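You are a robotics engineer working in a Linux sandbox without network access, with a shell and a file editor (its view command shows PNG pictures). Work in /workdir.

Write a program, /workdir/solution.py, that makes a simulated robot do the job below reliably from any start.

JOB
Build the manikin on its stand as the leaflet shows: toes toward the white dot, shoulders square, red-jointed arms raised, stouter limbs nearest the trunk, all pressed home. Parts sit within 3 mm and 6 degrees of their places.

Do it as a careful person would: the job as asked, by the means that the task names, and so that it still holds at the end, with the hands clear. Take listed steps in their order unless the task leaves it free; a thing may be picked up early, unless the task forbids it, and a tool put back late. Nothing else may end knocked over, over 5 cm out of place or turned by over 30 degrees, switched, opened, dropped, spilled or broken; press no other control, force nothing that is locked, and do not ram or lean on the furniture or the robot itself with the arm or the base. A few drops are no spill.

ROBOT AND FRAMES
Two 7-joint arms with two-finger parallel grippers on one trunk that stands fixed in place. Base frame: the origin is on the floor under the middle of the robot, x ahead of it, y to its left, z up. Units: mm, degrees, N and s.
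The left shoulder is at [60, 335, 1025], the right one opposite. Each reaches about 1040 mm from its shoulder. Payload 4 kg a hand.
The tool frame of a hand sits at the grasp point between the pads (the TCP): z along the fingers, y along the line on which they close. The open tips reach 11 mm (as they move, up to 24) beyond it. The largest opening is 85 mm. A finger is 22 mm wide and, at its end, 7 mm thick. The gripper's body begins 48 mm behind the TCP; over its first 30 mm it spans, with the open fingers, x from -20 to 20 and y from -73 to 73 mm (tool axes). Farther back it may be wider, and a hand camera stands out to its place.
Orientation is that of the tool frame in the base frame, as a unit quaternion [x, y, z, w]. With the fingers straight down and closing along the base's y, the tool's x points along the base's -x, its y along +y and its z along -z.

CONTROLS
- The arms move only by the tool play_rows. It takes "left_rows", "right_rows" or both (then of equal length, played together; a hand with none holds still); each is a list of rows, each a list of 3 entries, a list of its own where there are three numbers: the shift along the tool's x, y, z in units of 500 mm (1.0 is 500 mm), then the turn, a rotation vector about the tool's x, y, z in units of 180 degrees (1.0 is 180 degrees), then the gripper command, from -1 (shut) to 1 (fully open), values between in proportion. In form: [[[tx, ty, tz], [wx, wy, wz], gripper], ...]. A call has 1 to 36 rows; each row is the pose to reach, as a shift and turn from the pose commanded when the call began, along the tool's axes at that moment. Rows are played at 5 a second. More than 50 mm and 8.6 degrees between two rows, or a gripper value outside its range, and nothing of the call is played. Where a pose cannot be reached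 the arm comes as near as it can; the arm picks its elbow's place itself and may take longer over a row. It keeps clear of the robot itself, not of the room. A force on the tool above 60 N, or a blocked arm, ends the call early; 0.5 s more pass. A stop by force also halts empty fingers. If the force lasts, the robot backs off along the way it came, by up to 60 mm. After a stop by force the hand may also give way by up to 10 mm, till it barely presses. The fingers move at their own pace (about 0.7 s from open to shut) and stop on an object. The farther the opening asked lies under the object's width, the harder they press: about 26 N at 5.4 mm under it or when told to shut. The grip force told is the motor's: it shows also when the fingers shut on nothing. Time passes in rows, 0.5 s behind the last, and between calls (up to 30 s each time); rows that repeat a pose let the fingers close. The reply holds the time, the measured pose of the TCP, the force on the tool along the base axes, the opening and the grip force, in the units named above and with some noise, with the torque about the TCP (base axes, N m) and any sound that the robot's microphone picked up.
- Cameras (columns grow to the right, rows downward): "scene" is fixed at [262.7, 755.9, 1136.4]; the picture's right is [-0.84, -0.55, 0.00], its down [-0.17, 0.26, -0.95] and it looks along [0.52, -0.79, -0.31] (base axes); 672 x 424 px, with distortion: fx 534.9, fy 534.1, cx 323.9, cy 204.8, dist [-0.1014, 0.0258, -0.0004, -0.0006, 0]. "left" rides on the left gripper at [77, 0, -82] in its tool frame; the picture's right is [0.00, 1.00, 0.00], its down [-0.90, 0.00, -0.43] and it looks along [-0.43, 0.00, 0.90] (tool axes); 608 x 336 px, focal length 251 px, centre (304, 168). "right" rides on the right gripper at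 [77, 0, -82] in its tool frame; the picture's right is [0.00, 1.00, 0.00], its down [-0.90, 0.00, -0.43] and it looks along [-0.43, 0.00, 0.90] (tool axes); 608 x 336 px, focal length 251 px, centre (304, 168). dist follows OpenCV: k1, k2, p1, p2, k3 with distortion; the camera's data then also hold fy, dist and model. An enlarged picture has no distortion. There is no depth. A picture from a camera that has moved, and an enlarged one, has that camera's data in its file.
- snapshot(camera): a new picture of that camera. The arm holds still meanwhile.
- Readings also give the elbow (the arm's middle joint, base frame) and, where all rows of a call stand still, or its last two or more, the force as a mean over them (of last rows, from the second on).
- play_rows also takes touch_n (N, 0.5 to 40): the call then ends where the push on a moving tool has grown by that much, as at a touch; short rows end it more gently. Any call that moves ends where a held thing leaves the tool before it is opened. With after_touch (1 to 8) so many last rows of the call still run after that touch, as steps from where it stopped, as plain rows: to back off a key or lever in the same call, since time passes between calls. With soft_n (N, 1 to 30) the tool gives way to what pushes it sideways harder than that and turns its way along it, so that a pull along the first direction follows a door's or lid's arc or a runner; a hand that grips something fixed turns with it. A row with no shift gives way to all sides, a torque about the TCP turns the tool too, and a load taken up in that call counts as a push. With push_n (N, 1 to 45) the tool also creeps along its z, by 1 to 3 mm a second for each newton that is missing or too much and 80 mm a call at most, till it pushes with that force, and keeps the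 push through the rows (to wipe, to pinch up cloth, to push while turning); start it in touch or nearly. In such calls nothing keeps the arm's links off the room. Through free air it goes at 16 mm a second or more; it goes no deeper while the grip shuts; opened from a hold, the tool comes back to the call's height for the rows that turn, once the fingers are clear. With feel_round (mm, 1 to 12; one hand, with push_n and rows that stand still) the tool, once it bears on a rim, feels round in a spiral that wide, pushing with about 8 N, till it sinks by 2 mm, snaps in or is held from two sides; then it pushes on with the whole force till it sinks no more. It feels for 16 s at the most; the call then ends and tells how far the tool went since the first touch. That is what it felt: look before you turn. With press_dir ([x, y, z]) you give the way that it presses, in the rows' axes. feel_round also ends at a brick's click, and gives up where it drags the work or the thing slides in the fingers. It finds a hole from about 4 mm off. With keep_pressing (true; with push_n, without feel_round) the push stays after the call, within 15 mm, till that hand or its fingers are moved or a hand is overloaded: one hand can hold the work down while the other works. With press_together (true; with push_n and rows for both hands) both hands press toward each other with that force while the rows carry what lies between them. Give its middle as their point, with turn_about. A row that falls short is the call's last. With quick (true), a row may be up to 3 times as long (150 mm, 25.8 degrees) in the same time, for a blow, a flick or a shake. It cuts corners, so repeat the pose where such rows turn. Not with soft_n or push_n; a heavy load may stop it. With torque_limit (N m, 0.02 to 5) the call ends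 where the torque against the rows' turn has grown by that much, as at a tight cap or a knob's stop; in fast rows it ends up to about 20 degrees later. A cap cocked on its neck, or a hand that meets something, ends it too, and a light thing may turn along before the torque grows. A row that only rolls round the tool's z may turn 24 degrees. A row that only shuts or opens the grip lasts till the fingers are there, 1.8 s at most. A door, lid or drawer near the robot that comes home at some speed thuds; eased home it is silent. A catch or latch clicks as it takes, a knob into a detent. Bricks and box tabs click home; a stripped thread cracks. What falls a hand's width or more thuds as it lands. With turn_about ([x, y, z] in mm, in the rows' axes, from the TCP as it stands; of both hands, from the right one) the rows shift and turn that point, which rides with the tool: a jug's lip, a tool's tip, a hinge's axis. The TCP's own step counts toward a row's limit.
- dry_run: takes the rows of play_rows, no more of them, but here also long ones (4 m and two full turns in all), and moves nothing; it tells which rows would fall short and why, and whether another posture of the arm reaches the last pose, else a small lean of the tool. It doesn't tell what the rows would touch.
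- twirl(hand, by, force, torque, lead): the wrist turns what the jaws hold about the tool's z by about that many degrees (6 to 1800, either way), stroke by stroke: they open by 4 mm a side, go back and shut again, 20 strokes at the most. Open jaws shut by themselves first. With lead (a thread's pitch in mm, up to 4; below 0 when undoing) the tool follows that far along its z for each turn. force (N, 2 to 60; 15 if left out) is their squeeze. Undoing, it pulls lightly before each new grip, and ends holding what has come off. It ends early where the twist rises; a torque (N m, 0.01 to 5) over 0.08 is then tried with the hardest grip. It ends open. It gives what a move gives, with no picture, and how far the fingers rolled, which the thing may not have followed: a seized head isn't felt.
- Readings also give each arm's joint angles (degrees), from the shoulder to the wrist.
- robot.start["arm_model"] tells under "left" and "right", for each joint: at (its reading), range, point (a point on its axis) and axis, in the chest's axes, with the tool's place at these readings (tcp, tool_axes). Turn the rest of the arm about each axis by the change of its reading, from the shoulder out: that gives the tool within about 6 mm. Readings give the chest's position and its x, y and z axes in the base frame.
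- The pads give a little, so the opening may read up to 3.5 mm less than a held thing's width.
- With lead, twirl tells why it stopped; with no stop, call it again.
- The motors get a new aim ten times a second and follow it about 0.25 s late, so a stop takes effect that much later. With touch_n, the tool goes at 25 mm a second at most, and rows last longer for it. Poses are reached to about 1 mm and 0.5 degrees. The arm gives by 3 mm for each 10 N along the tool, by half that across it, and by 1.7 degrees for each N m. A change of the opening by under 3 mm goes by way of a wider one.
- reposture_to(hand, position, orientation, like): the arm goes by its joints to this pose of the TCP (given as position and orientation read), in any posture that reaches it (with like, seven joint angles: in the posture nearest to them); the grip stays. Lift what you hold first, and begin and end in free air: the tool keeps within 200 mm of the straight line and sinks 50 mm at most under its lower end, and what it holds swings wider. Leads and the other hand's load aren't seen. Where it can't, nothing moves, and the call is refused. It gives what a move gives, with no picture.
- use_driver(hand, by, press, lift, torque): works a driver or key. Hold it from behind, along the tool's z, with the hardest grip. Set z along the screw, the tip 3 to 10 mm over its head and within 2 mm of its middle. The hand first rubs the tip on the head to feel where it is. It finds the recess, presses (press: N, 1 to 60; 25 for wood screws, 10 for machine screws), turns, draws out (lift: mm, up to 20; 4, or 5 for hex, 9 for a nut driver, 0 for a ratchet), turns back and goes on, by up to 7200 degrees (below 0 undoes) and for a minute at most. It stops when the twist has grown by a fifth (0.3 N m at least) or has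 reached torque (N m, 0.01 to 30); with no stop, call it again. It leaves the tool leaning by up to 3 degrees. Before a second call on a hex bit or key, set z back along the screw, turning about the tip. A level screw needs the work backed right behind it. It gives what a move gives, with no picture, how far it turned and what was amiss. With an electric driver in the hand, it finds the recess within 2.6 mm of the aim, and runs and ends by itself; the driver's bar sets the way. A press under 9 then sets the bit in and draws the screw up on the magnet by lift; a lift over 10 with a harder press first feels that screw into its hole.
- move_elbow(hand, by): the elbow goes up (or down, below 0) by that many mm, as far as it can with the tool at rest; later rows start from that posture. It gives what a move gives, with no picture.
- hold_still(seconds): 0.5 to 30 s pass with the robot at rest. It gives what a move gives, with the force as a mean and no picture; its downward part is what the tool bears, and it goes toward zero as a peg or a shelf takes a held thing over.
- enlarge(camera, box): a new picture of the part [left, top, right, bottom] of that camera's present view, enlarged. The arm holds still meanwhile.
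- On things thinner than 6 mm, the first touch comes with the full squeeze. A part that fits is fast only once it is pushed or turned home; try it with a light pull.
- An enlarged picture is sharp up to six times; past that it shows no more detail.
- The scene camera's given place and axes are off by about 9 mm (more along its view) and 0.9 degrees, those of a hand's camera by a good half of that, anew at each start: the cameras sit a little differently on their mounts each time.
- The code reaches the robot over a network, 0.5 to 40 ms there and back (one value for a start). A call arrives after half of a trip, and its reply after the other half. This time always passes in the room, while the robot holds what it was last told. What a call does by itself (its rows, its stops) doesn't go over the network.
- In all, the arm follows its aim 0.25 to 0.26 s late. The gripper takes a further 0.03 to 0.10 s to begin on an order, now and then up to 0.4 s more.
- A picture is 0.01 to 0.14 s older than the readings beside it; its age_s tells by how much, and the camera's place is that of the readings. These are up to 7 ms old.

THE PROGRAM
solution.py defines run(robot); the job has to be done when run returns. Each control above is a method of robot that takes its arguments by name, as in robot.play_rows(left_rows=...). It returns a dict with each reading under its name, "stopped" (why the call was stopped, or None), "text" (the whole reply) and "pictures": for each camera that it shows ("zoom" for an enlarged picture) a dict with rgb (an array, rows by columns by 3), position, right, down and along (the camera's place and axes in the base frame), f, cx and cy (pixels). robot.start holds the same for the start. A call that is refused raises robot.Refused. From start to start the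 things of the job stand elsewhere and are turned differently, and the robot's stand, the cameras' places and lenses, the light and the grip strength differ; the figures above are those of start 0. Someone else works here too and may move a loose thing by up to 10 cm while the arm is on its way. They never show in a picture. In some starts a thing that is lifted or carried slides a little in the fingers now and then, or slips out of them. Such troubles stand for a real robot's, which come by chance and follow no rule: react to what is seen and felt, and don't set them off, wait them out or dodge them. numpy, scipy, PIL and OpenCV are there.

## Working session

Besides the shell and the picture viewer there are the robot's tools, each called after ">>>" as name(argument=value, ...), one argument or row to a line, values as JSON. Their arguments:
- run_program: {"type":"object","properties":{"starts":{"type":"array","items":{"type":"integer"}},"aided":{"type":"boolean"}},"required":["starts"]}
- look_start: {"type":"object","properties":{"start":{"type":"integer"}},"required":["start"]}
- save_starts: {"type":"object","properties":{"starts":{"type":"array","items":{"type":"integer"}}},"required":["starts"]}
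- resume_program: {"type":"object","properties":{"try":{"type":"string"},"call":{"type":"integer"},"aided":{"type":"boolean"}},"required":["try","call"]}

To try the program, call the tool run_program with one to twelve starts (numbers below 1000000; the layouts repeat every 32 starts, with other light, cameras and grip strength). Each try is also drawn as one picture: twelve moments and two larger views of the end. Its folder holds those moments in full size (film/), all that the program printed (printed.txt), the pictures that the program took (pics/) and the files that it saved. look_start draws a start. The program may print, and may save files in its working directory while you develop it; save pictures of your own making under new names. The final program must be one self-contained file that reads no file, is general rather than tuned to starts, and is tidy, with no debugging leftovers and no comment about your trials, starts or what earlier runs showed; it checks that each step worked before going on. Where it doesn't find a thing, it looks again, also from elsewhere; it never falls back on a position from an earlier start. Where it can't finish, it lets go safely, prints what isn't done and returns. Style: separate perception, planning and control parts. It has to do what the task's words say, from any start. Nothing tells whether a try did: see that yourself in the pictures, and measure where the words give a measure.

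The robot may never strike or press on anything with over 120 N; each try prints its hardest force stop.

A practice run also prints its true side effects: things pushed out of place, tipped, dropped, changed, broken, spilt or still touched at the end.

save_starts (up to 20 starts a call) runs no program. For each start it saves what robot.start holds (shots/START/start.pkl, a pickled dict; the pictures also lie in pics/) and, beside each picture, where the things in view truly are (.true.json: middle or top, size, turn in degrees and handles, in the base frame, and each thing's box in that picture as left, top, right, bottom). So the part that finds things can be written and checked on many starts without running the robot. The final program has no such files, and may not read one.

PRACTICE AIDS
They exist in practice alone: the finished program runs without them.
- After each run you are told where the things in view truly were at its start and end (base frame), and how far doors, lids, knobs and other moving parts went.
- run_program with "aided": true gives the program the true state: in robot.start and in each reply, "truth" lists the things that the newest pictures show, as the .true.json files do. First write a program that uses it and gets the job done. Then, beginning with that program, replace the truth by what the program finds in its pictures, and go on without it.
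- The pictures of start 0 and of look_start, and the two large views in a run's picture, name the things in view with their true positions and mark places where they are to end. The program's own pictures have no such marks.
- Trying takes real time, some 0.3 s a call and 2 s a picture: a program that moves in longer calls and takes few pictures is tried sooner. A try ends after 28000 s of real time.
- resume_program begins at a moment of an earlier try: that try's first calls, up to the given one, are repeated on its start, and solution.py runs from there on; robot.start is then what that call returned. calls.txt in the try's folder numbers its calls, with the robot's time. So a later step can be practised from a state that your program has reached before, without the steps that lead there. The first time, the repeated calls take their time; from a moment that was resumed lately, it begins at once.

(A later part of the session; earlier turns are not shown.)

View /workdir/v/a.png

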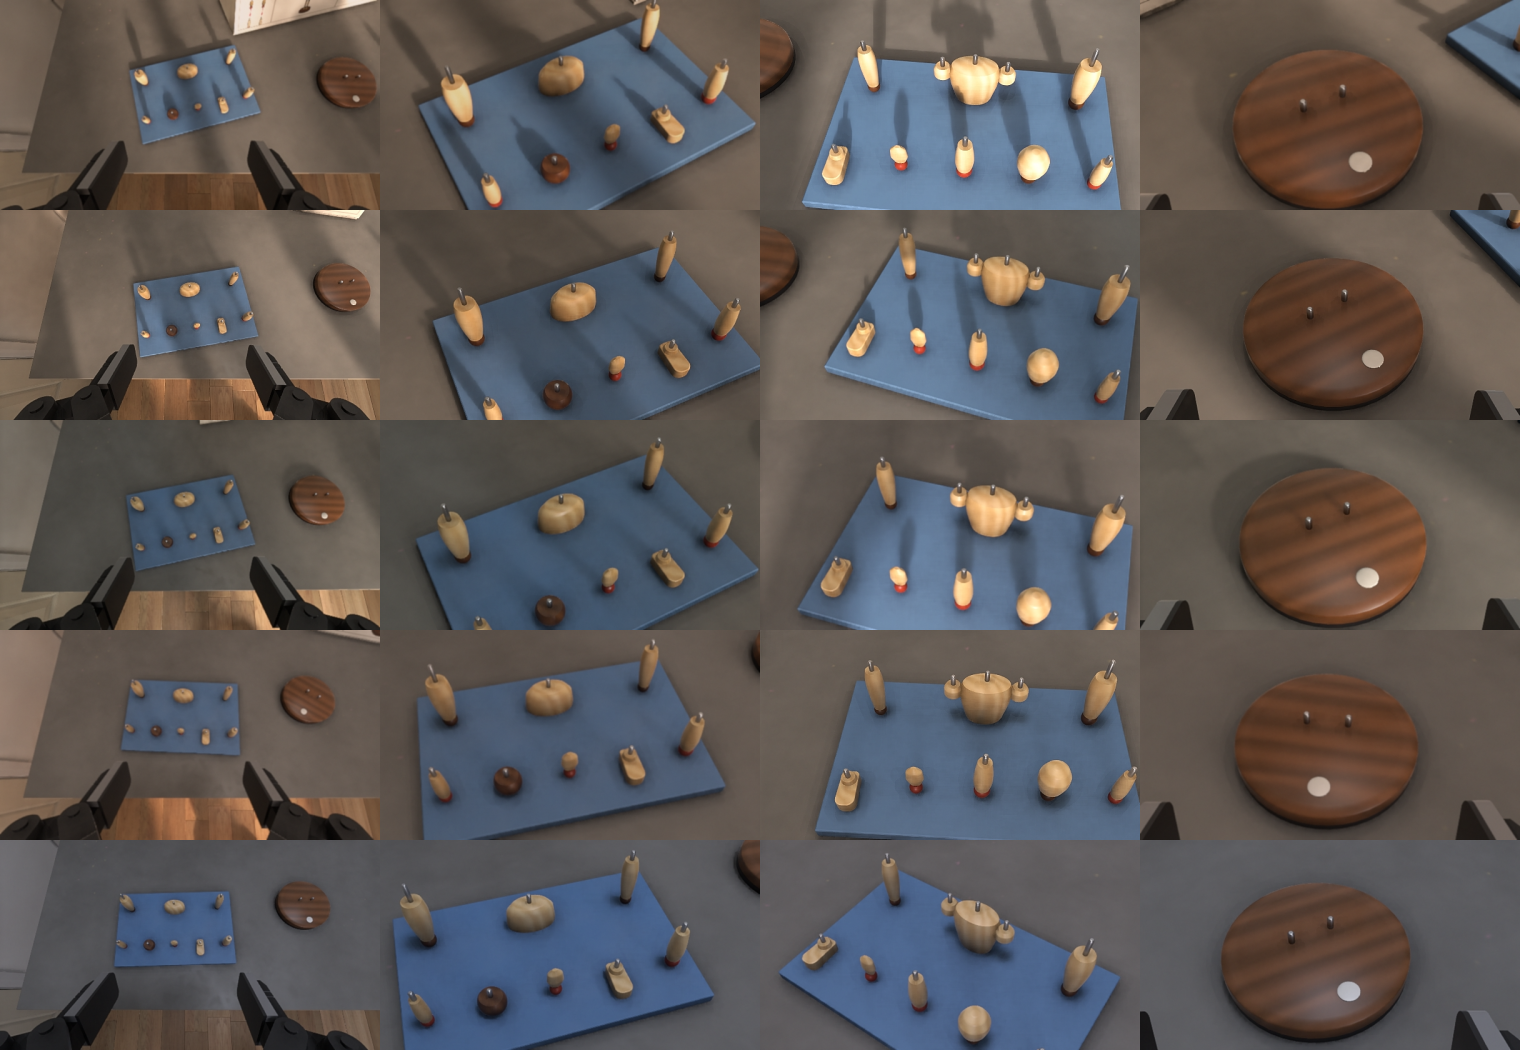

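```bash
cd /workdir; ls; ls runs; cat base.py
```

```text
base.py
cal0.py
cal1.py
fitmodel.py
geo.py
pics
rect.py
rect2.py
runs
shots
solution.py
start0
tile.py
v
002_start1
003_start0
004_start0
005_start0
006_start0
007_start0
008_start1
008_start13
008_start16
008_start18
008_start3
008_start4
008_start8
008_start9
import numpy as np, pickle, cv2
from scipy.spatial.transform import Rotation as Rot
np.set_printoptions(precision=2,suppress=True,linewidth=170)
def down(yaw):
    return Rot.from_euler('z',yaw,degrees=True).as_matrix()@np.diag([-1.,1,-1])
def gcmd(w): return float(np.clip(w/42.5-1,-1,1))
class H:
    def __init__(s,robot,name):
        s.r=robot; s.n=name; s.last=robot.start; s.g=gcmd(min(85,robot.start[name+'_gripper_width'])) if robot.start[name+'_grip_force']<5 else -1.; s.log=[]
    @property
    def p(s): return np.array(s.last[s.n+'_position'],float)
    @property
    def R(s): return Rot.from_quat(s.last[s.n+'_orientation']).as_matrix()
    @property
    def F(s): return np.array(s.last[s.n+'_contact_force'],float)
    @property
    def w(s): return s.last[s.n+'_gripper_width']
    def rows(s,rows,**k):
        s.last=s.r.play_rows(**{s.n+'_rows':rows},**k); return s.last
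    def move(s,p=None,R=None,w=None,step=40,rstep=8,hold=0,**k):
        p0,R0=s.p,s.R
        p=p0 if p is None else np.array(p,float); R=R0 if R is None else R
        if w is not None: s.g=gcmd(w)
        d=R0.T@(p-p0); rv=Rot.from_matrix(R0.T@R).as_rotvec(degrees=True)
        n=max(1,int(np.ceil(max(np.linalg.norm(d)/step,np.linalg.norm(rv)/rstep))))
        rows=[[list(d*i/n/500),list(rv*i/n/180),s.g] for i in range(1,n+1)]
        rows+= [rows[-1]]*hold
        return s.rows(rows,**k)
    def say(s,t=''):
        l=s.last
        ex=[x for x in l['text'].split('\n') if not x.startswith(('left_','right_','chest','time_s'))]
        print(t,'t',l['time_s'],s.n,s.p,Rot.from_matrix(s.R@np.diag([-1.,1,-1])).as_euler('xyz',degrees=True),'F',s.F,'T',l[s.n+'_ft_torque'],'w',s.w,'gf',l[s.n+'_grip_force'],'stop',l['stopped'],ex)
    def cam(s):
        R=s.R; Rc=R@np.array([[0,1,0],[-.9026,0,-.4305],[-.4305,0,.9026]]).T
        return s.p+R@np.array([77,0,-82.]),Rc
    def zoom(s,P,size=60,tag=''):
        c,Rc=s.cam(); q=Rc.T@(np.array(P,float)-c); u=304+250.7*q[0]/q[2]; v=168+250.7*q[1]/q[2]
        h=max(28,250.7*size/2/q[2]); w=h*608/336
        box=[int(max(0,u-w)),int(max(0,v-h)),int(min(608,u+w)),int(min(336,v+h))]
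        r=s.r.enlarge(camera=s.n,box=box)
        s.log.append(dict(tag=tag,P=P,pic=r['pictures']['zoom'],p=s.p,R=s.R,w=s.w,box=box,truth=r.get('truth'),j=s.last[s.n+'_joint angles']))
        return r
    def snap(s,tag=''):
        r=s.r.snapshot(camera=s.n)
        s.log.append(dict(tag=tag,pic=r['pictures'][s.n],p=s.p,R=s.R,w=s.w,truth=r.get('truth'),j=s.last[s.n+'_joint angles']))
        return r
def find(tr,name,side):
    c=[t for t in tr if t['name']=='manikin '+name and (side==0 or t['centre'][1]*side>0)]
    return c[0]

def tilt(az,th):
    return Rot.from_euler('ZY',[az,-th],degrees=True).as_matrix()@np.diag([1.,-1,-1])
def roll_over(h):
    sg=-1 if h.n=='left' else 1
    print(h.last[h.n+'_joint angles'])
    h.rows([[[0,0,0],[0,0,sg*i/9],h.g] for i in range(1,10)]); h.say(); print(h.last[h.n+'_joint angles'])
def look(h,P,az,th,dist,roll=0,off=0):
    R=tilt(az,th)@Rot.from_euler('z',roll,degrees=True).as_matrix()
    al=R@np.array([-np.sin(np.radians(25.5+off)),0,np.cos(np.radians(25.5+off))])
    p=np.array(P)-al*dist-R@np.array([77,0,-82.])
    h.move(p,R,hold=1)
from scipy.optimize import least_squares
class Kin:
    def __init__(s,start,n):
        m=start['arm_model'][n]; s.at=np.array(m['at']); s.rng=np.array(m['range']); s.n=n
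        A=np.array(start['chest axes']).T; c=np.array(start['chest position'])
        s.pt=np.array(m['point'])@A.T+c; s.ax=np.array(m['axis'])@A.T; s.ax/=np.linalg.norm(s.ax,axis=1)[:,None]
        s.tcp=A@m['tcp']+c; s.Rt=A@np.array(m['tool_axes']).T
    def fk(s,q):
        Rs=Rot.from_rotvec(s.ax*np.radians(q-s.at)[:,None]).as_matrix()
        R=np.eye(3); t=np.zeros(3); P=[]
        for i in range(7):
            P.append(R@s.pt[i]+t)
            t=t+R@(s.pt[i]-Rs[i]@s.pt[i]); R=R@Rs[i]
        return R@s.tcp+t,R@s.Rt,P
    def ik(s,p,R,sw,q0):
        sg=1 if s.n=='left' else -1
        def f(q):
            a,B,P=s.fk(q)
            u=P[5]-P[1]; u/=np.linalg.norm(u); up=np.array([0,0,1.])-u*u[2]; up/=np.linalg.norm(up); out=np.cross(up,u)*sg
            e=P[3]-P[1]
            return np.r_[a-p,Rot.from_matrix(B@R.T).as_rotvec(degrees=True)*3,(np.degrees(np.arctan2(e@out,e@up))-sw)*.1]
        r=least_squares(f,np.clip(q0,s.rng[:,0]+1,s.rng[:,1]-1),bounds=s.rng.T)
        return r.x,np.abs(r.fun).max()
def repost(h,p,R,sw=40):
    K=Kin(h.r.start,h.n); q,e=K.ik(np.array(p,float),R,sw,np.array([-20,55,-55,95,90,40,-70.]))
    h.last=h.r.reposture_to(hand=h.n,position=list(map(float,p)),orientation=list(Rot.from_matrix(R).as_quat()),like=list(q)); h.say('repost'); print(q,h.J)
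H.J=property(lambda s:np.array(s.last[s.n+'_joint angles']))
def goto(h,p,R=None,**k):
    h.move(p,R,hold=1,**k)
    if np.linalg.norm(h.p-p)>.3: h.move(p,R,hold=1)
def vec(az): return np.array([np.cos(np.radians(az)),np.sin(np.radians(az)),0])
UP=np.array([0,0,1.])
def press(h,f,n=5,**k):
    d=h.R.T@[0,0,-1.]
    h.rows([[[0,0,0],[0,0,0],h.g]]*n,push_n=f,press_dir=list(d),**k)
def settle(h):
    h.last=h.r.hold_still(seconds=0.5)
def view(h,P,az,el,zt=835):
    th=min(90-el+15,66) if el<80 else 35
    R=tilt(az,th); o=R@np.array([77,0,-82.]); cz=zt+o[2]
    c=np.array(P,float)-vec(az)*(cz-P[2])/np.tan(np.radians(el)); c[2]=cz
    h.move(c-o,R,hold=2)
def scene_zoom(robot,P,size=70):
    p=robot.start['pictures']['scene']; q=np.array([p['right'],p['down'],p['along']])@(np.array(P)-p['position'])
    x=q[:2]/q[2]; r2=x@x; x=x*(1+p['dist'][0]*r2+p['dist'][1]*r2*r2); u=p['cx']+p['f']*x[0]; v=p['cy']+p['f']*x[1]
    h=max(35,p['f']*size/2/q[2]); w=h*672/424
    return robot.enlarge(camera='scene',box=[int(max(0,u-w)),int(max(0,v-h)),int(min(672,u+w)),int(min(424,v+h))])
```

```bash
cd /workdir; cat geo.py; cat fitmodel.py | head -150; cat tile.py; cat solution.py | tail -60
```

```text
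import numpy as np, cv2
from scipy.spatial import ConvexHull
from scipy.spatial.transform import Rotation as Rot
def lathe(profile, ratio=1.0, at=(0,0), n=48):
    a=np.arange(n)*2*np.pi/n
    return np.concatenate([np.c_[at[0]+r*np.cos(a),at[1]+r*ratio*np.sin(a),np.full(n,z)] for z,r in profile])
def ball(r,zc,top=None):
    top=zc+r*.9 if top is None else top
    return [(z,np.sqrt(r*r-(z-zc)**2)) for z in np.linspace(0,top,8)]
def pin(z,L,at=(0,0),r=2.0,rt=1.1,ch=1.6):
    return lathe([(z,r),(z+L-ch,r),(z+L,rt)],at=at,n=24)
class Cam:
    def __init__(s,p,t=(0,0,0),w=(0,0,0),off=(0,0,0)):
        Rc=np.array([p['right'],p['down'],p['along']]).T
        s.R=Rc@Rot.from_rotvec(w,degrees=True).as_matrix(); s.o=p['position']+Rc@np.array(t)+off
        s.f=p['f']; s.c=np.array([p['cx'],p['cy']])-.5; s.rgb=p['rgb']
        im=cv2.GaussianBlur(s.rgb.astype(np.float32),(0,0),.8)
        s.warm=(im[...,0]-im[...,2])/(im[...,0]+im[...,2]+12); s.im=im
    def project(s,P):
        q=(P-s.o)@s.R; return s.c+s.f*q[...,:2]/q[...,2:]
def outline(pieces,R,t,cam,step=4):
    hs=[]
    for P in pieces:
        uv=cam.project(P@R.T+t); idx=cv2.convexHull(uv.astype(np.float32),returnPoints=False)[:,0]; hs.append((uv,idx))
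    out=[]
    for k,(uv,idx) in enumerate(hs):
        idx2=np.r_[idx,idx[0]]; e=np.diff(uv[idx2],axis=0); L=np.linalg.norm(e,axis=1); cs=np.r_[0,np.cumsum(L)]
        s=np.arange(step/2,cs[-1],step); j=np.searchsorted(cs,s)-1; a=(s-cs[j])/L[j]
        n=np.c_[e[j,1],-e[j,0]]/L[j,None]; p=uv[idx2[j]]+a[:,None]*e[j]
        n*=np.sign(((p-uv.mean(0))*n).sum(1))[:,None]
        keep=np.array([all(cv2.pointPolygonTest(u2[i2].astype(np.float32),tuple(map(float,q)),True)<-2 for m,(u2,i2) in enumerate(hs) if m!=k) for q in p])
        out+=[(k,idx2[j[i]],idx2[j[i]+1],a[i],*n[i]) for i in np.nonzero(keep)[0]]
    return np.array(out)
def edges(cam,p,n,L):
    t=np.arange(-L,L+.01,.5); S=(p[:,None]+t[None,:,None]*n[:,None]).astype(np.float32)
    w=cv2.remap(cam.warm,S[...,0],S[...,1],cv2.INTER_LINEAR,borderMode=cv2.BORDER_REPLICATE)
    c=cv2.remap(cam.im,S[...,0],S[...,1],cv2.INTER_LINEAR,borderMode=cv2.BORDER_REPLICATE)
    g=-np.gradient(w,axis=1); i=g.argmax(1)
    G=np.linalg.norm(np.gradient(c,axis=1),axis=2)**3*(np.abs(t[None]-t[i][:,None])<=2)
    d=(G*t).sum(1)/(G.sum(1)+1e-9)
    ok=(g.max(1)>.012)&(p>3).all(1)&(p<np.array(cam.rgb.shape[1::-1])-4).all(1)
    return d,ok
import pickle,sys
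from geo import *
from scipy.optimize import least_squares
np.set_printoptions(precision=2,suppress=True,linewidth=170)
log=pickle.load(open('runs/007_start0/log.pkl','rb'))
CAL={'left':((-3.07,3.68,7.33),(.04,.08,-.11),(0,0,0)),'right':((-2.25,.26,-1.63),(-.22,-.21,-.49),(.24,-1.18,.65)),'scene':((0,0,0),(0,0,0),(0,0,0))}
def limb(H,PL,zs,r0,b0):
    return (lambda x:[lathe(ball(x[0],x[1])),lathe(list(zip(zs+[H],x[2:]))),pin(H,PL)]),b0+r0
def footo(x):
    wh,wt,yh,yt,rh,rt,h,bv=x[:8]; P=[]
    for z,d in ((0,0),(h-bv,0),(h,bv)):
        for sx in(1,-1):
            for (w,y,r,sy) in((wh,yh,rh,1),(wt,yt,rt,-1)):
                for a in np.linspace(0,np.pi/2,7): P.append([sx*(w-r+(r-d)*np.cos(a)),y-sy*r+sy*(r-d)*np.sin(a),z])
    return [np.array(P),lathe([(h,5.9),(13,5.2)]),pin(13,8)]
M={'shin':limb(44,8,[7,16,24,31,38],[4.9,6,6.8,7.1,6.7,5.5],[5.5,4.2]),
'thigh':limb(46,15,[8,17,25,33,40],[5.9,7.8,9,9.7,9.2,8],[6.8,5.2]),
'upper arm':limb(37,8,[8,14,20,26,32],[5.5,6.8,7.1,6.7,6,5.2],[6.2,4.8]),
'forearm':limb(31,8,[7,13,19,25],[4.9,5.6,5.5,5,4.2],[5.3,3.7]),
'hand':(lambda x:[lathe(ball(x[0],x[1])),lathe(list(zip(x[3:7],x[7:11])),x[2])],[5,3.8,.62,9,15,23,27,4.5,6.7,5.9,2.1]),
'head':(lambda x:[lathe(ball(x[0],x[1])),lathe(list(zip(x[2:8],x[8:14])))],[6,4.4,8.5,13,21,27,33.5,36.2,5.7,9,11.5,11.4,8,3.3]),
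'waist ball':(lambda x:[lathe(ball(x[0],x[1],14)),pin(14,8)],[11.3,7]),
'hip block':(lambda x:[lathe(list(zip([0,6,12,17,20,22],x[1:])),x[0]),pin(22,8)],[.6,21.3,21.7,21,20,17.5,14]),
'chest':(lambda x:[lathe(list(zip([0,10,20,28,34,39],x[1:7])),x[0]),pin(39,8)]+[q for s in(1,-1) for q in(lathe(list(zip(list(x[8:11])+[34],x[11:15])),at=(s*x[7],0)),pin(34,8,at=(s*x[7],0)))],[.63,14.5,17.5,20,21,21,19.5,26.5,22,25,31,4.2,7.4,7.4,5.2]),
'foot':(footo,[6.6,7.2,8,-23,3.3,6,9,.8])}
for name in sys.argv[1:] or M:
    fn,x0=M[name]; x0=np.array(x0,float)
    V=[l for l in log if l['tag']==name]
    inst=sorted({tuple(l['P']) for l in V}); cams=[Cam(l['pic'],*CAL[l['hand']]) for l in V]
    ii=[inst.index(tuple(l['P'])) for l in V]
    pose=np.array([[p[0]+(8 if name=='foot' else 0),p[1],748.7,-82 if p[1]>0 else -95] for p in inst],float)
    nx=len(x0); X0=np.r_[x0,pose.ravel(),np.zeros(2*len(V))]; X=X0.copy()
    sig=np.r_[np.where(x0<1,.05,1.0),np.tile([1,1,.05,2],len(inst)),np.concatenate([[30,30] if l['hand']=='scene' else [.1,.1] for l in V])]
    def unpack(X,v):
        p=X[nx+4*ii[v]:][:4]; sh=X[nx+4*len(inst)+2*v:][:2]
        return Rot.from_euler('z',p[3],degrees=True).as_matrix(),p[:3]+cams[v].R[:,:2]@sh
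    for v,c in enumerate(cams):  # coarse shift
        R,t=unpack(X,v); m=np.zeros(c.warm.shape,np.float32)
        for P in fn(x0):
            if len(P)!=72: cv2.fillConvexPoly(m,cv2.convexHull(c.project(P@R.T+t).astype(np.int32)),1)
        k=m-cv2.GaussianBlur(m,(0,0),6); r=90 if V[v]['hand']=='scene' else 20
        sc=cv2.matchTemplate(np.pad(np.clip(c.warm,0,.25),r),k,cv2.TM_CCORR); a,b=np.unravel_index(sc.argmax(),sc.shape)
        if r>50: X[nx+4*len(inst)+2*v:][:2]=np.array([b-r,a-r])*np.linalg.norm(t-c.o)/c.f
    for it,L in enumerate((12,12,10,8,6,4,4,3)):
        pcs=fn(X[:nx]); base=np.r_[0,np.cumsum([len(p) for p in pcs])]; obs=[]
        for v,c in enumerate(cams):
            R,t=unpack(X,v); o=outline(pcs,R,t,c); k=o[:,0].astype(int)
            i0=base[k]+o[:,1].astype(int); i1=base[k]+o[:,2].astype(int); A=np.concatenate(pcs)
            p=c.project((A[i0]*(1-o[:,3:4])+A[i1]*o[:,3:4])@R.T+t); d,ok=edges(c,p,o[:,4:6],L)
            obs.append((i0[ok],i1[ok],o[ok,3:4],o[ok,4:6],(p+d[:,None]*o[:,4:6])[ok]))
        def res(X):
            A=np.concatenate(fn(X[:nx])); out=[]
            for v,(i0,i1,a,n,e) in enumerate(obs):
                R,t=unpack(X,v); out.append(((cams[v].project((A[i0]*(1-a)+A[i1]*a)@R.T+t)-e)*n).sum(1))
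            return np.r_[np.concatenate(out),(X-X0)/sig*1.0]
        s=least_squares(res,X,loss='soft_l1',f_scale=.7,max_nfev=8); X=s.x
    print(name,X[:nx],X[nx:nx+4*len(inst)],'med',np.median(abs(s.fun)).round(2))
    T=[]
    for v,c in enumerate(cams[:]):
        if ii[v]: continue
        R,t=unpack(X,v); im=c.rgb.copy()
        for P in fn(X[:nx]): cv2.polylines(im,[cv2.convexHull((c.project(P@R.T+t)*16).astype(np.int32))],True,(0,255,0),1,cv2.LINE_AA,4)
        u=int(np.clip(c.project(t+[0,0,15])[0],170,430)); T.append(im[:336,u-170:u+170] if len(im)==336 else im[43:379,u-170:u+170])
    cv2.imwrite(f'v/m_{name}.png',np.hstack(T)[...,::-1])
import sys
from PIL import Image, ImageDraw
def tile(out, files, cols=2, scale=1.0):
    ims=[Image.open(f).convert('RGB') for f in files]
    ims=[i.resize((int(i.width*scale),int(i.height*scale)),Image.LANCZOS) for i in ims]
    w=max(i.width for i in ims); h=max(i.height for i in ims)
    rows=(len(ims)+cols-1)//cols
    o=Image.new('RGB',(w*cols,h*rows))
    for k,i in enumerate(ims):
        ImageDraw.Draw(i).text((3,3),files[k].split('/')[-1],fill=(255,255,0))
        o.paste(i,((k%cols)*w,(k//cols)*h))
    o.save(out)
if __name__=='__main__':
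    tile(sys.argv[1],sys.argv[4:],int(sys.argv[2]),float(sys.argv[3]))
class Kin:
    def __init__(s,start,n):
        m=start['arm_model'][n]; s.at=np.array(m['at']); s.rng=np.array(m['range']); s.n=n
        A=np.array(start['chest axes']).T; c=np.array(start['chest position'])
        s.pt=np.array(m['point'])@A.T+c; s.ax=np.array(m['axis'])@A.T; s.ax/=np.linalg.norm(s.ax,axis=1)[:,None]
        s.tcp=A@m['tcp']+c; s.Rt=A@np.array(m['tool_axes']).T
    def fk(s,q):
        Rs=Rot.from_rotvec(s.ax*np.radians(q-s.at)[:,None]).as_matrix()
        R=np.eye(3); t=np.zeros(3); P=[]
        for i in range(7):
            P.append(R@s.pt[i]+t)
            t=t+R@(s.pt[i]-Rs[i]@s.pt[i]); R=R@Rs[i]
        return R@s.tcp+t,R@s.Rt,P
    def ik(s,p,R,sw,q0):
        sg=1 if s.n=='left' else -1
        def f(q):
            a,B,P=s.fk(q)
            u=P[5]-P[1]; u/=np.linalg.norm(u); up=np.array([0,0,1.])-u*u[2]; up/=np.linalg.norm(up); out=np.cross(up,u)*sg
            e=P[3]-P[1]
            return np.r_[a-p,Rot.from_matrix(B@R.T).as_rotvec(degrees=True)*3,(np.degrees(np.arctan2(e@out,e@up))-sw)*.1]
        r=least_squares(f,np.clip(q0,s.rng[:,0]+1,s.rng[:,1]-1),bounds=s.rng.T)
        return r.x,np.abs(r.fun).max()
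def repost(h,p,R,sw=40):
    K=Kin(h.r.start,h.n); q,e=K.ik(np.array(p,float),R,sw,np.array([-20,55,-55,95,90,40,-70.]))
    h.last=h.r.reposture_to(hand=h.n,position=list(map(float,p)),orientation=list(Rot.from_matrix(R).as_quat()),like=list(q)); h.say('repost'); print(q,h.J)
H.J=property(lambda s:np.array(s.last[s.n+'_joint angles']))
def goto(h,p,R=None,**k):
    h.move(p,R,hold=1,**k)
    if np.linalg.norm(h.p-p)>.3: h.move(p,R,hold=1)
def vec(az): return np.array([np.cos(np.radians(az)),np.sin(np.radians(az)),0])
UP=np.array([0,0,1.])
def press(h,f,n=5,**k):
    d=h.R.T@[0,0,-1.]
    h.rows([[[0,0,0],[0,0,0],h.g]]*n,push_n=f,press_dir=list(d),**k)
def settle(h):
    h.last=h.r.hold_still(seconds=0.5)
def view(h,P,az,el,zt=835):
    th=min(90-el+15,66) if el<80 else 35
    R=tilt(az,th); o=R@np.array([77,0,-82.]); cz=zt+o[2]
    c=np.array(P,float)-vec(az)*(cz-P[2])/np.tan(np.radians(el)); c[2]=cz
    h.move(c-o,R,hold=2)
def scene_zoom(robot,P,size=70):
    p=robot.start['pictures']['scene']; q=np.array([p['right'],p['down'],p['along']])@(np.array(P)-p['position'])
    x=q[:2]/q[2]; r2=x@x; x=x*(1+p['dist'][0]*r2+p['dist'][1]*r2*r2); u=p['cx']+p['f']*x[0]; v=p['cy']+p['f']*x[1]
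    h=max(35,p['f']*size/2/q[2]); w=h*672/424
    return robot.enlarge(camera='scene',box=[int(max(0,u-w)),int(max(0,v-h)),int(min(672,u+w)),int(min(424,v+h))])
def run(robot):
    L=H(robot,'left'); Rr=H(robot,'right')
    for h,s in ((L,1),(Rr,-1)):
        repost(h,[600,s*270,950],tilt(0,40)); settle(h); h.snap('wide'); h.zoom([715,s*280,760],190,'matA')
    tr=h.log[0]['truth']+L.log[0]['truth']
    st=np.array(find(tr,'stand',0)['centre']); st[2]=758
    for h,s in ((L,1),(Rr,-1)):
        h.move([540,s*330,890],tilt(-15*s,55),hold=2); h.snap('wideB'); h.zoom([715,s*280,770],170,'matB')
        for az,th,d,ro,off in [(-26,40,300,0,0),(-26,65,230,0,0),(-55,50,220,0,0),(-26,50,230,45,0),(-26,50,230,-45,0),(5,35,190,0,8)]:
            look(h,st,az*s,th,d,ro,off); settle(h); h.say(); print(h.J)
            h.zoom(st,125,'stand')
        h.move([600,s*270,950],tilt(0,40))
        for l in h.log: l['hand']=h.n
    pickle.dump(L.log+Rr.log,open('log.pkl','wb'))
```

View /workdir/start0/pics/000_scene.png

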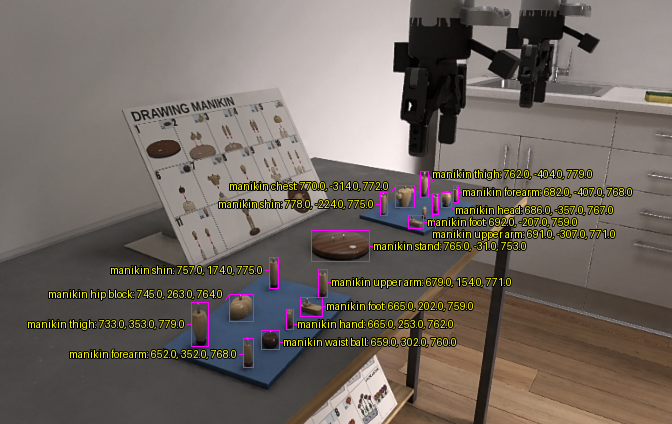

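```bash
cd /workdir; ls v; ls runs/002_start1/pics runs/003_start0/pics runs/004_start0/pics runs/005_start0/pics runs/006_start0/pics| head -120; cat cal1.py; python -c "
import json
d=json.load(open('shots/0/pics/000_scene.true.json')) if 0 else None
" ; ls shots/0 shots/0/pics
```

```text
a.png
b.png
m_chest.png
m_foot.png
m_forearm.png
m_hand.png
m_head.png
m_hip block.png
m_shin.png
m_thigh.png
m_upper arm.png
m_waist ball.png
runs/002_start1/pics:
000_left.json
000_left.png
000_right.json
000_right.png
000_scene.json
000_scene.png

runs/003_start0/pics:
000_left.json
000_left.png
000_right.json
000_right.png
000_scene.json
000_scene.png
001_zoom.json
001_zoom.png
002_zoom.json
002_zoom.png
003_zoom.json
003_zoom.png
004_zoom.json
004_zoom.png
005_zoom.json
005_zoom.png
006_zoom.json
006_zoom.png
007_zoom.json
007_zoom.png
008_zoom.json
008_zoom.png
009_zoom.json
009_zoom.png
010_zoom.json
010_zoom.png
011_zoom.json
011_zoom.png

runs/004_start0/pics:
000_left.json
000_left.png
000_right.json
000_right.png
000_scene.json
000_scene.png
002_left.json
002_left.png

runs/005_start0/pics:
000_left.json
000_left.png
000_right.json
000_right.png
000_scene.json
000_scene.png
003_left.json
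003_left.png
006_zoom.json
006_zoom.png
008_zoom.json
008_zoom.png
010_zoom.json
010_zoom.png
013_zoom.json
013_zoom.png
015_zoom.json
015_zoom.png
018_zoom.json
018_zoom.png
020_zoom.json
020_zoom.png
022_zoom.json
022_zoom.png
025_zoom.json
025_zoom.png
026_left.json
026_left.png
031_right.json
031_right.png
033_zoom.json
033_zoom.png
036_zoom.json
036_zoom.png
038_zoom.json
038_zoom.png
040_zoom.json
040_zoom.png
043_zoom.json
043_zoom.png
045_zoom.json
045_zoom.png
048_zoom.json
048_zoom.png
050_zoom.json
050_zoom.png
052_zoom.json
052_zoom.png
053_right.json
053_right.png
057_left.json
057_left.png
059_left.json
059_left.png

runs/006_start0/pics:
000_left.json
000_left.png
000_right.json
000_right.png
000_scene.json
000_scene.png
006_zoom.json
006_zoom.png
009_zoom.json
009_zoom.png
012_zoom.json
012_zoom.png
014_zoom.json
014_zoom.png
020_zoom.json
import pickle,numpy as np,cv2,sys
from scipy.optimize import least_squares
from scipy.spatial.transform import Rotation as Rot
from scipy import ndimage as ni
np.set_printoptions(precision=2,suppress=True,linewidth=170)
log=pickle.load(open('runs/007_start0/log.pkl','rb'))
V=[l for l in log if l['tag']=='stand' and l['hand']!='scene']
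M=Rot.from_euler('xyz',[-25.5,0,90],degrees=True).as_matrix()
obs=[]
for k,l in enumerate(V):
    p=dict(l['pic']); im=p['rgb'].astype(float); Rc=np.array([p['right'],p['down'],p['along']]).T
    b=im[...,2]
    q=Rc.T@(np.array([728.3,-17.5,758.5])-p['position']); uv=np.array([p['cx'],p['cy']])+p['f']*q[:2]/q[2]
    Y,X=np.mgrid[:336,:608]; near=np.hypot(X-uv[0],Y-uv[1])<p['f']*16/q[2]
    g_=cv2.GaussianBlur(b,(0,0),4)*near; m=((b>0.78*g_.max())&near).astype(np.uint8)
    n,lab,stt,cen=cv2.connectedComponentsWithStats(m)
    i=1+np.argmax(stt[1:,4])
    c=max(cv2.findContours((lab==i).astype(np.uint8),cv2.RETR_EXTERNAL,cv2.CHAIN_APPROX_NONE)[0],key=len)[:,0].astype(float)
    d=c-cen[i]; d/=np.linalg.norm(d,axis=1)[:,None]
    t=np.arange(-4,4.01,.25); S=c[:,None]+t[None,:,None]*d[:,None]
    pr=ni.map_coordinates(b,[S[...,1],S[...,0]],order=1,mode='nearest'); g=np.maximum(-np.gradient(pr,axis=1),0)**2
    c=c+((g*t).sum(1)/g.sum(1))[:,None]*d
    alt=l['p']+Rc@M.T@np.array([77,0,-82.])
    if 'v' in sys.argv: print(k,p['position']-alt,len(c))
    if 'tcp' in sys.argv: p['position']=alt
    obs.append((int(l['hand']=='right'),p,Rc,c[np.linspace(0,len(c)-1,24).astype(int)]))
def res(x,ret=False):
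    out=[]
    for h,p,Rc,c in obs:
        t=x[4+6*h:7+6*h]; w=x[7+6*h:10+6*h]
        R=Rc@Rot.from_rotvec(w,degrees=True).as_matrix(); o=p['position']+Rc@t+h*x[16:19]
        d=np.c_[(c[:,0]+.5-p['cx'])/p['f'],(c[:,1]+.5-p['cy'])/p['f'],np.ones(len(c))]@R.T
        P=o+d*((x[2]-o[2])/d[:,2])[:,None]
        e=P[:,:2]-x[:2]; r=np.linalg.norm(e,axis=1)
        out.append(r-x[3])
        if ret: print(h,np.linalg.lstsq(np.c_[e/r[:,None],np.ones(len(r))],r-x[3],rcond=None)[0],end='\n' if len(out)%5==0 else ' ')
    return np.concatenate(out+[x[4:]/np.r_[np.tile([5,5,5,.5,.5,.5],2),1,1,1]*.3])
x=np.r_[730,-15,759,6,np.zeros(15)]
s=least_squares(res,x); print(s.x,s.cost); res(s.x,True)
shots/0:
pics
start.pkl

shots/0/pics:
000_left.json
000_left.png
000_left.true.json
000_right.json
000_right.png
000_right.true.json
000_scene.json
000_scene.png
000_scene.true.json
```

```bash
cd /workdir; python tile.py v/a.png 3 0.8 runs/003_start0/pics/00[1-9]_zoom.png runs/003_start0/pics/01*_zoom.png; ls runs/006_start0/pics runs/008_start3/pics | grep png | tr '\n' ' '
```

```text
000_left.png 000_right.png 000_scene.png 006_zoom.png 009_zoom.png 012_zoom.png 014_zoom.png 020_zoom.png 021_zoom.png 023_zoom.png 026_zoom.png 028_zoom.png 030_zoom.png 032_zoom.png 035_zoom.png 038_zoom.png 039_zoom.png 000_left.png 000_right.png 000_scene.png 004_left.png 005_zoom.png 009_right.png 010_zoom.png 012_left.png 013_zoom.png 017_zoom.png 020_zoom.png 024_zoom.png 027_zoom.png 031_zoom.png 034_zoom.png 038_right.png 039_zoom.png 043_zoom.png 046_zoom.png 050_zoom.png 053_zoom.png 057_zoom.png 060_zoom.png 
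```

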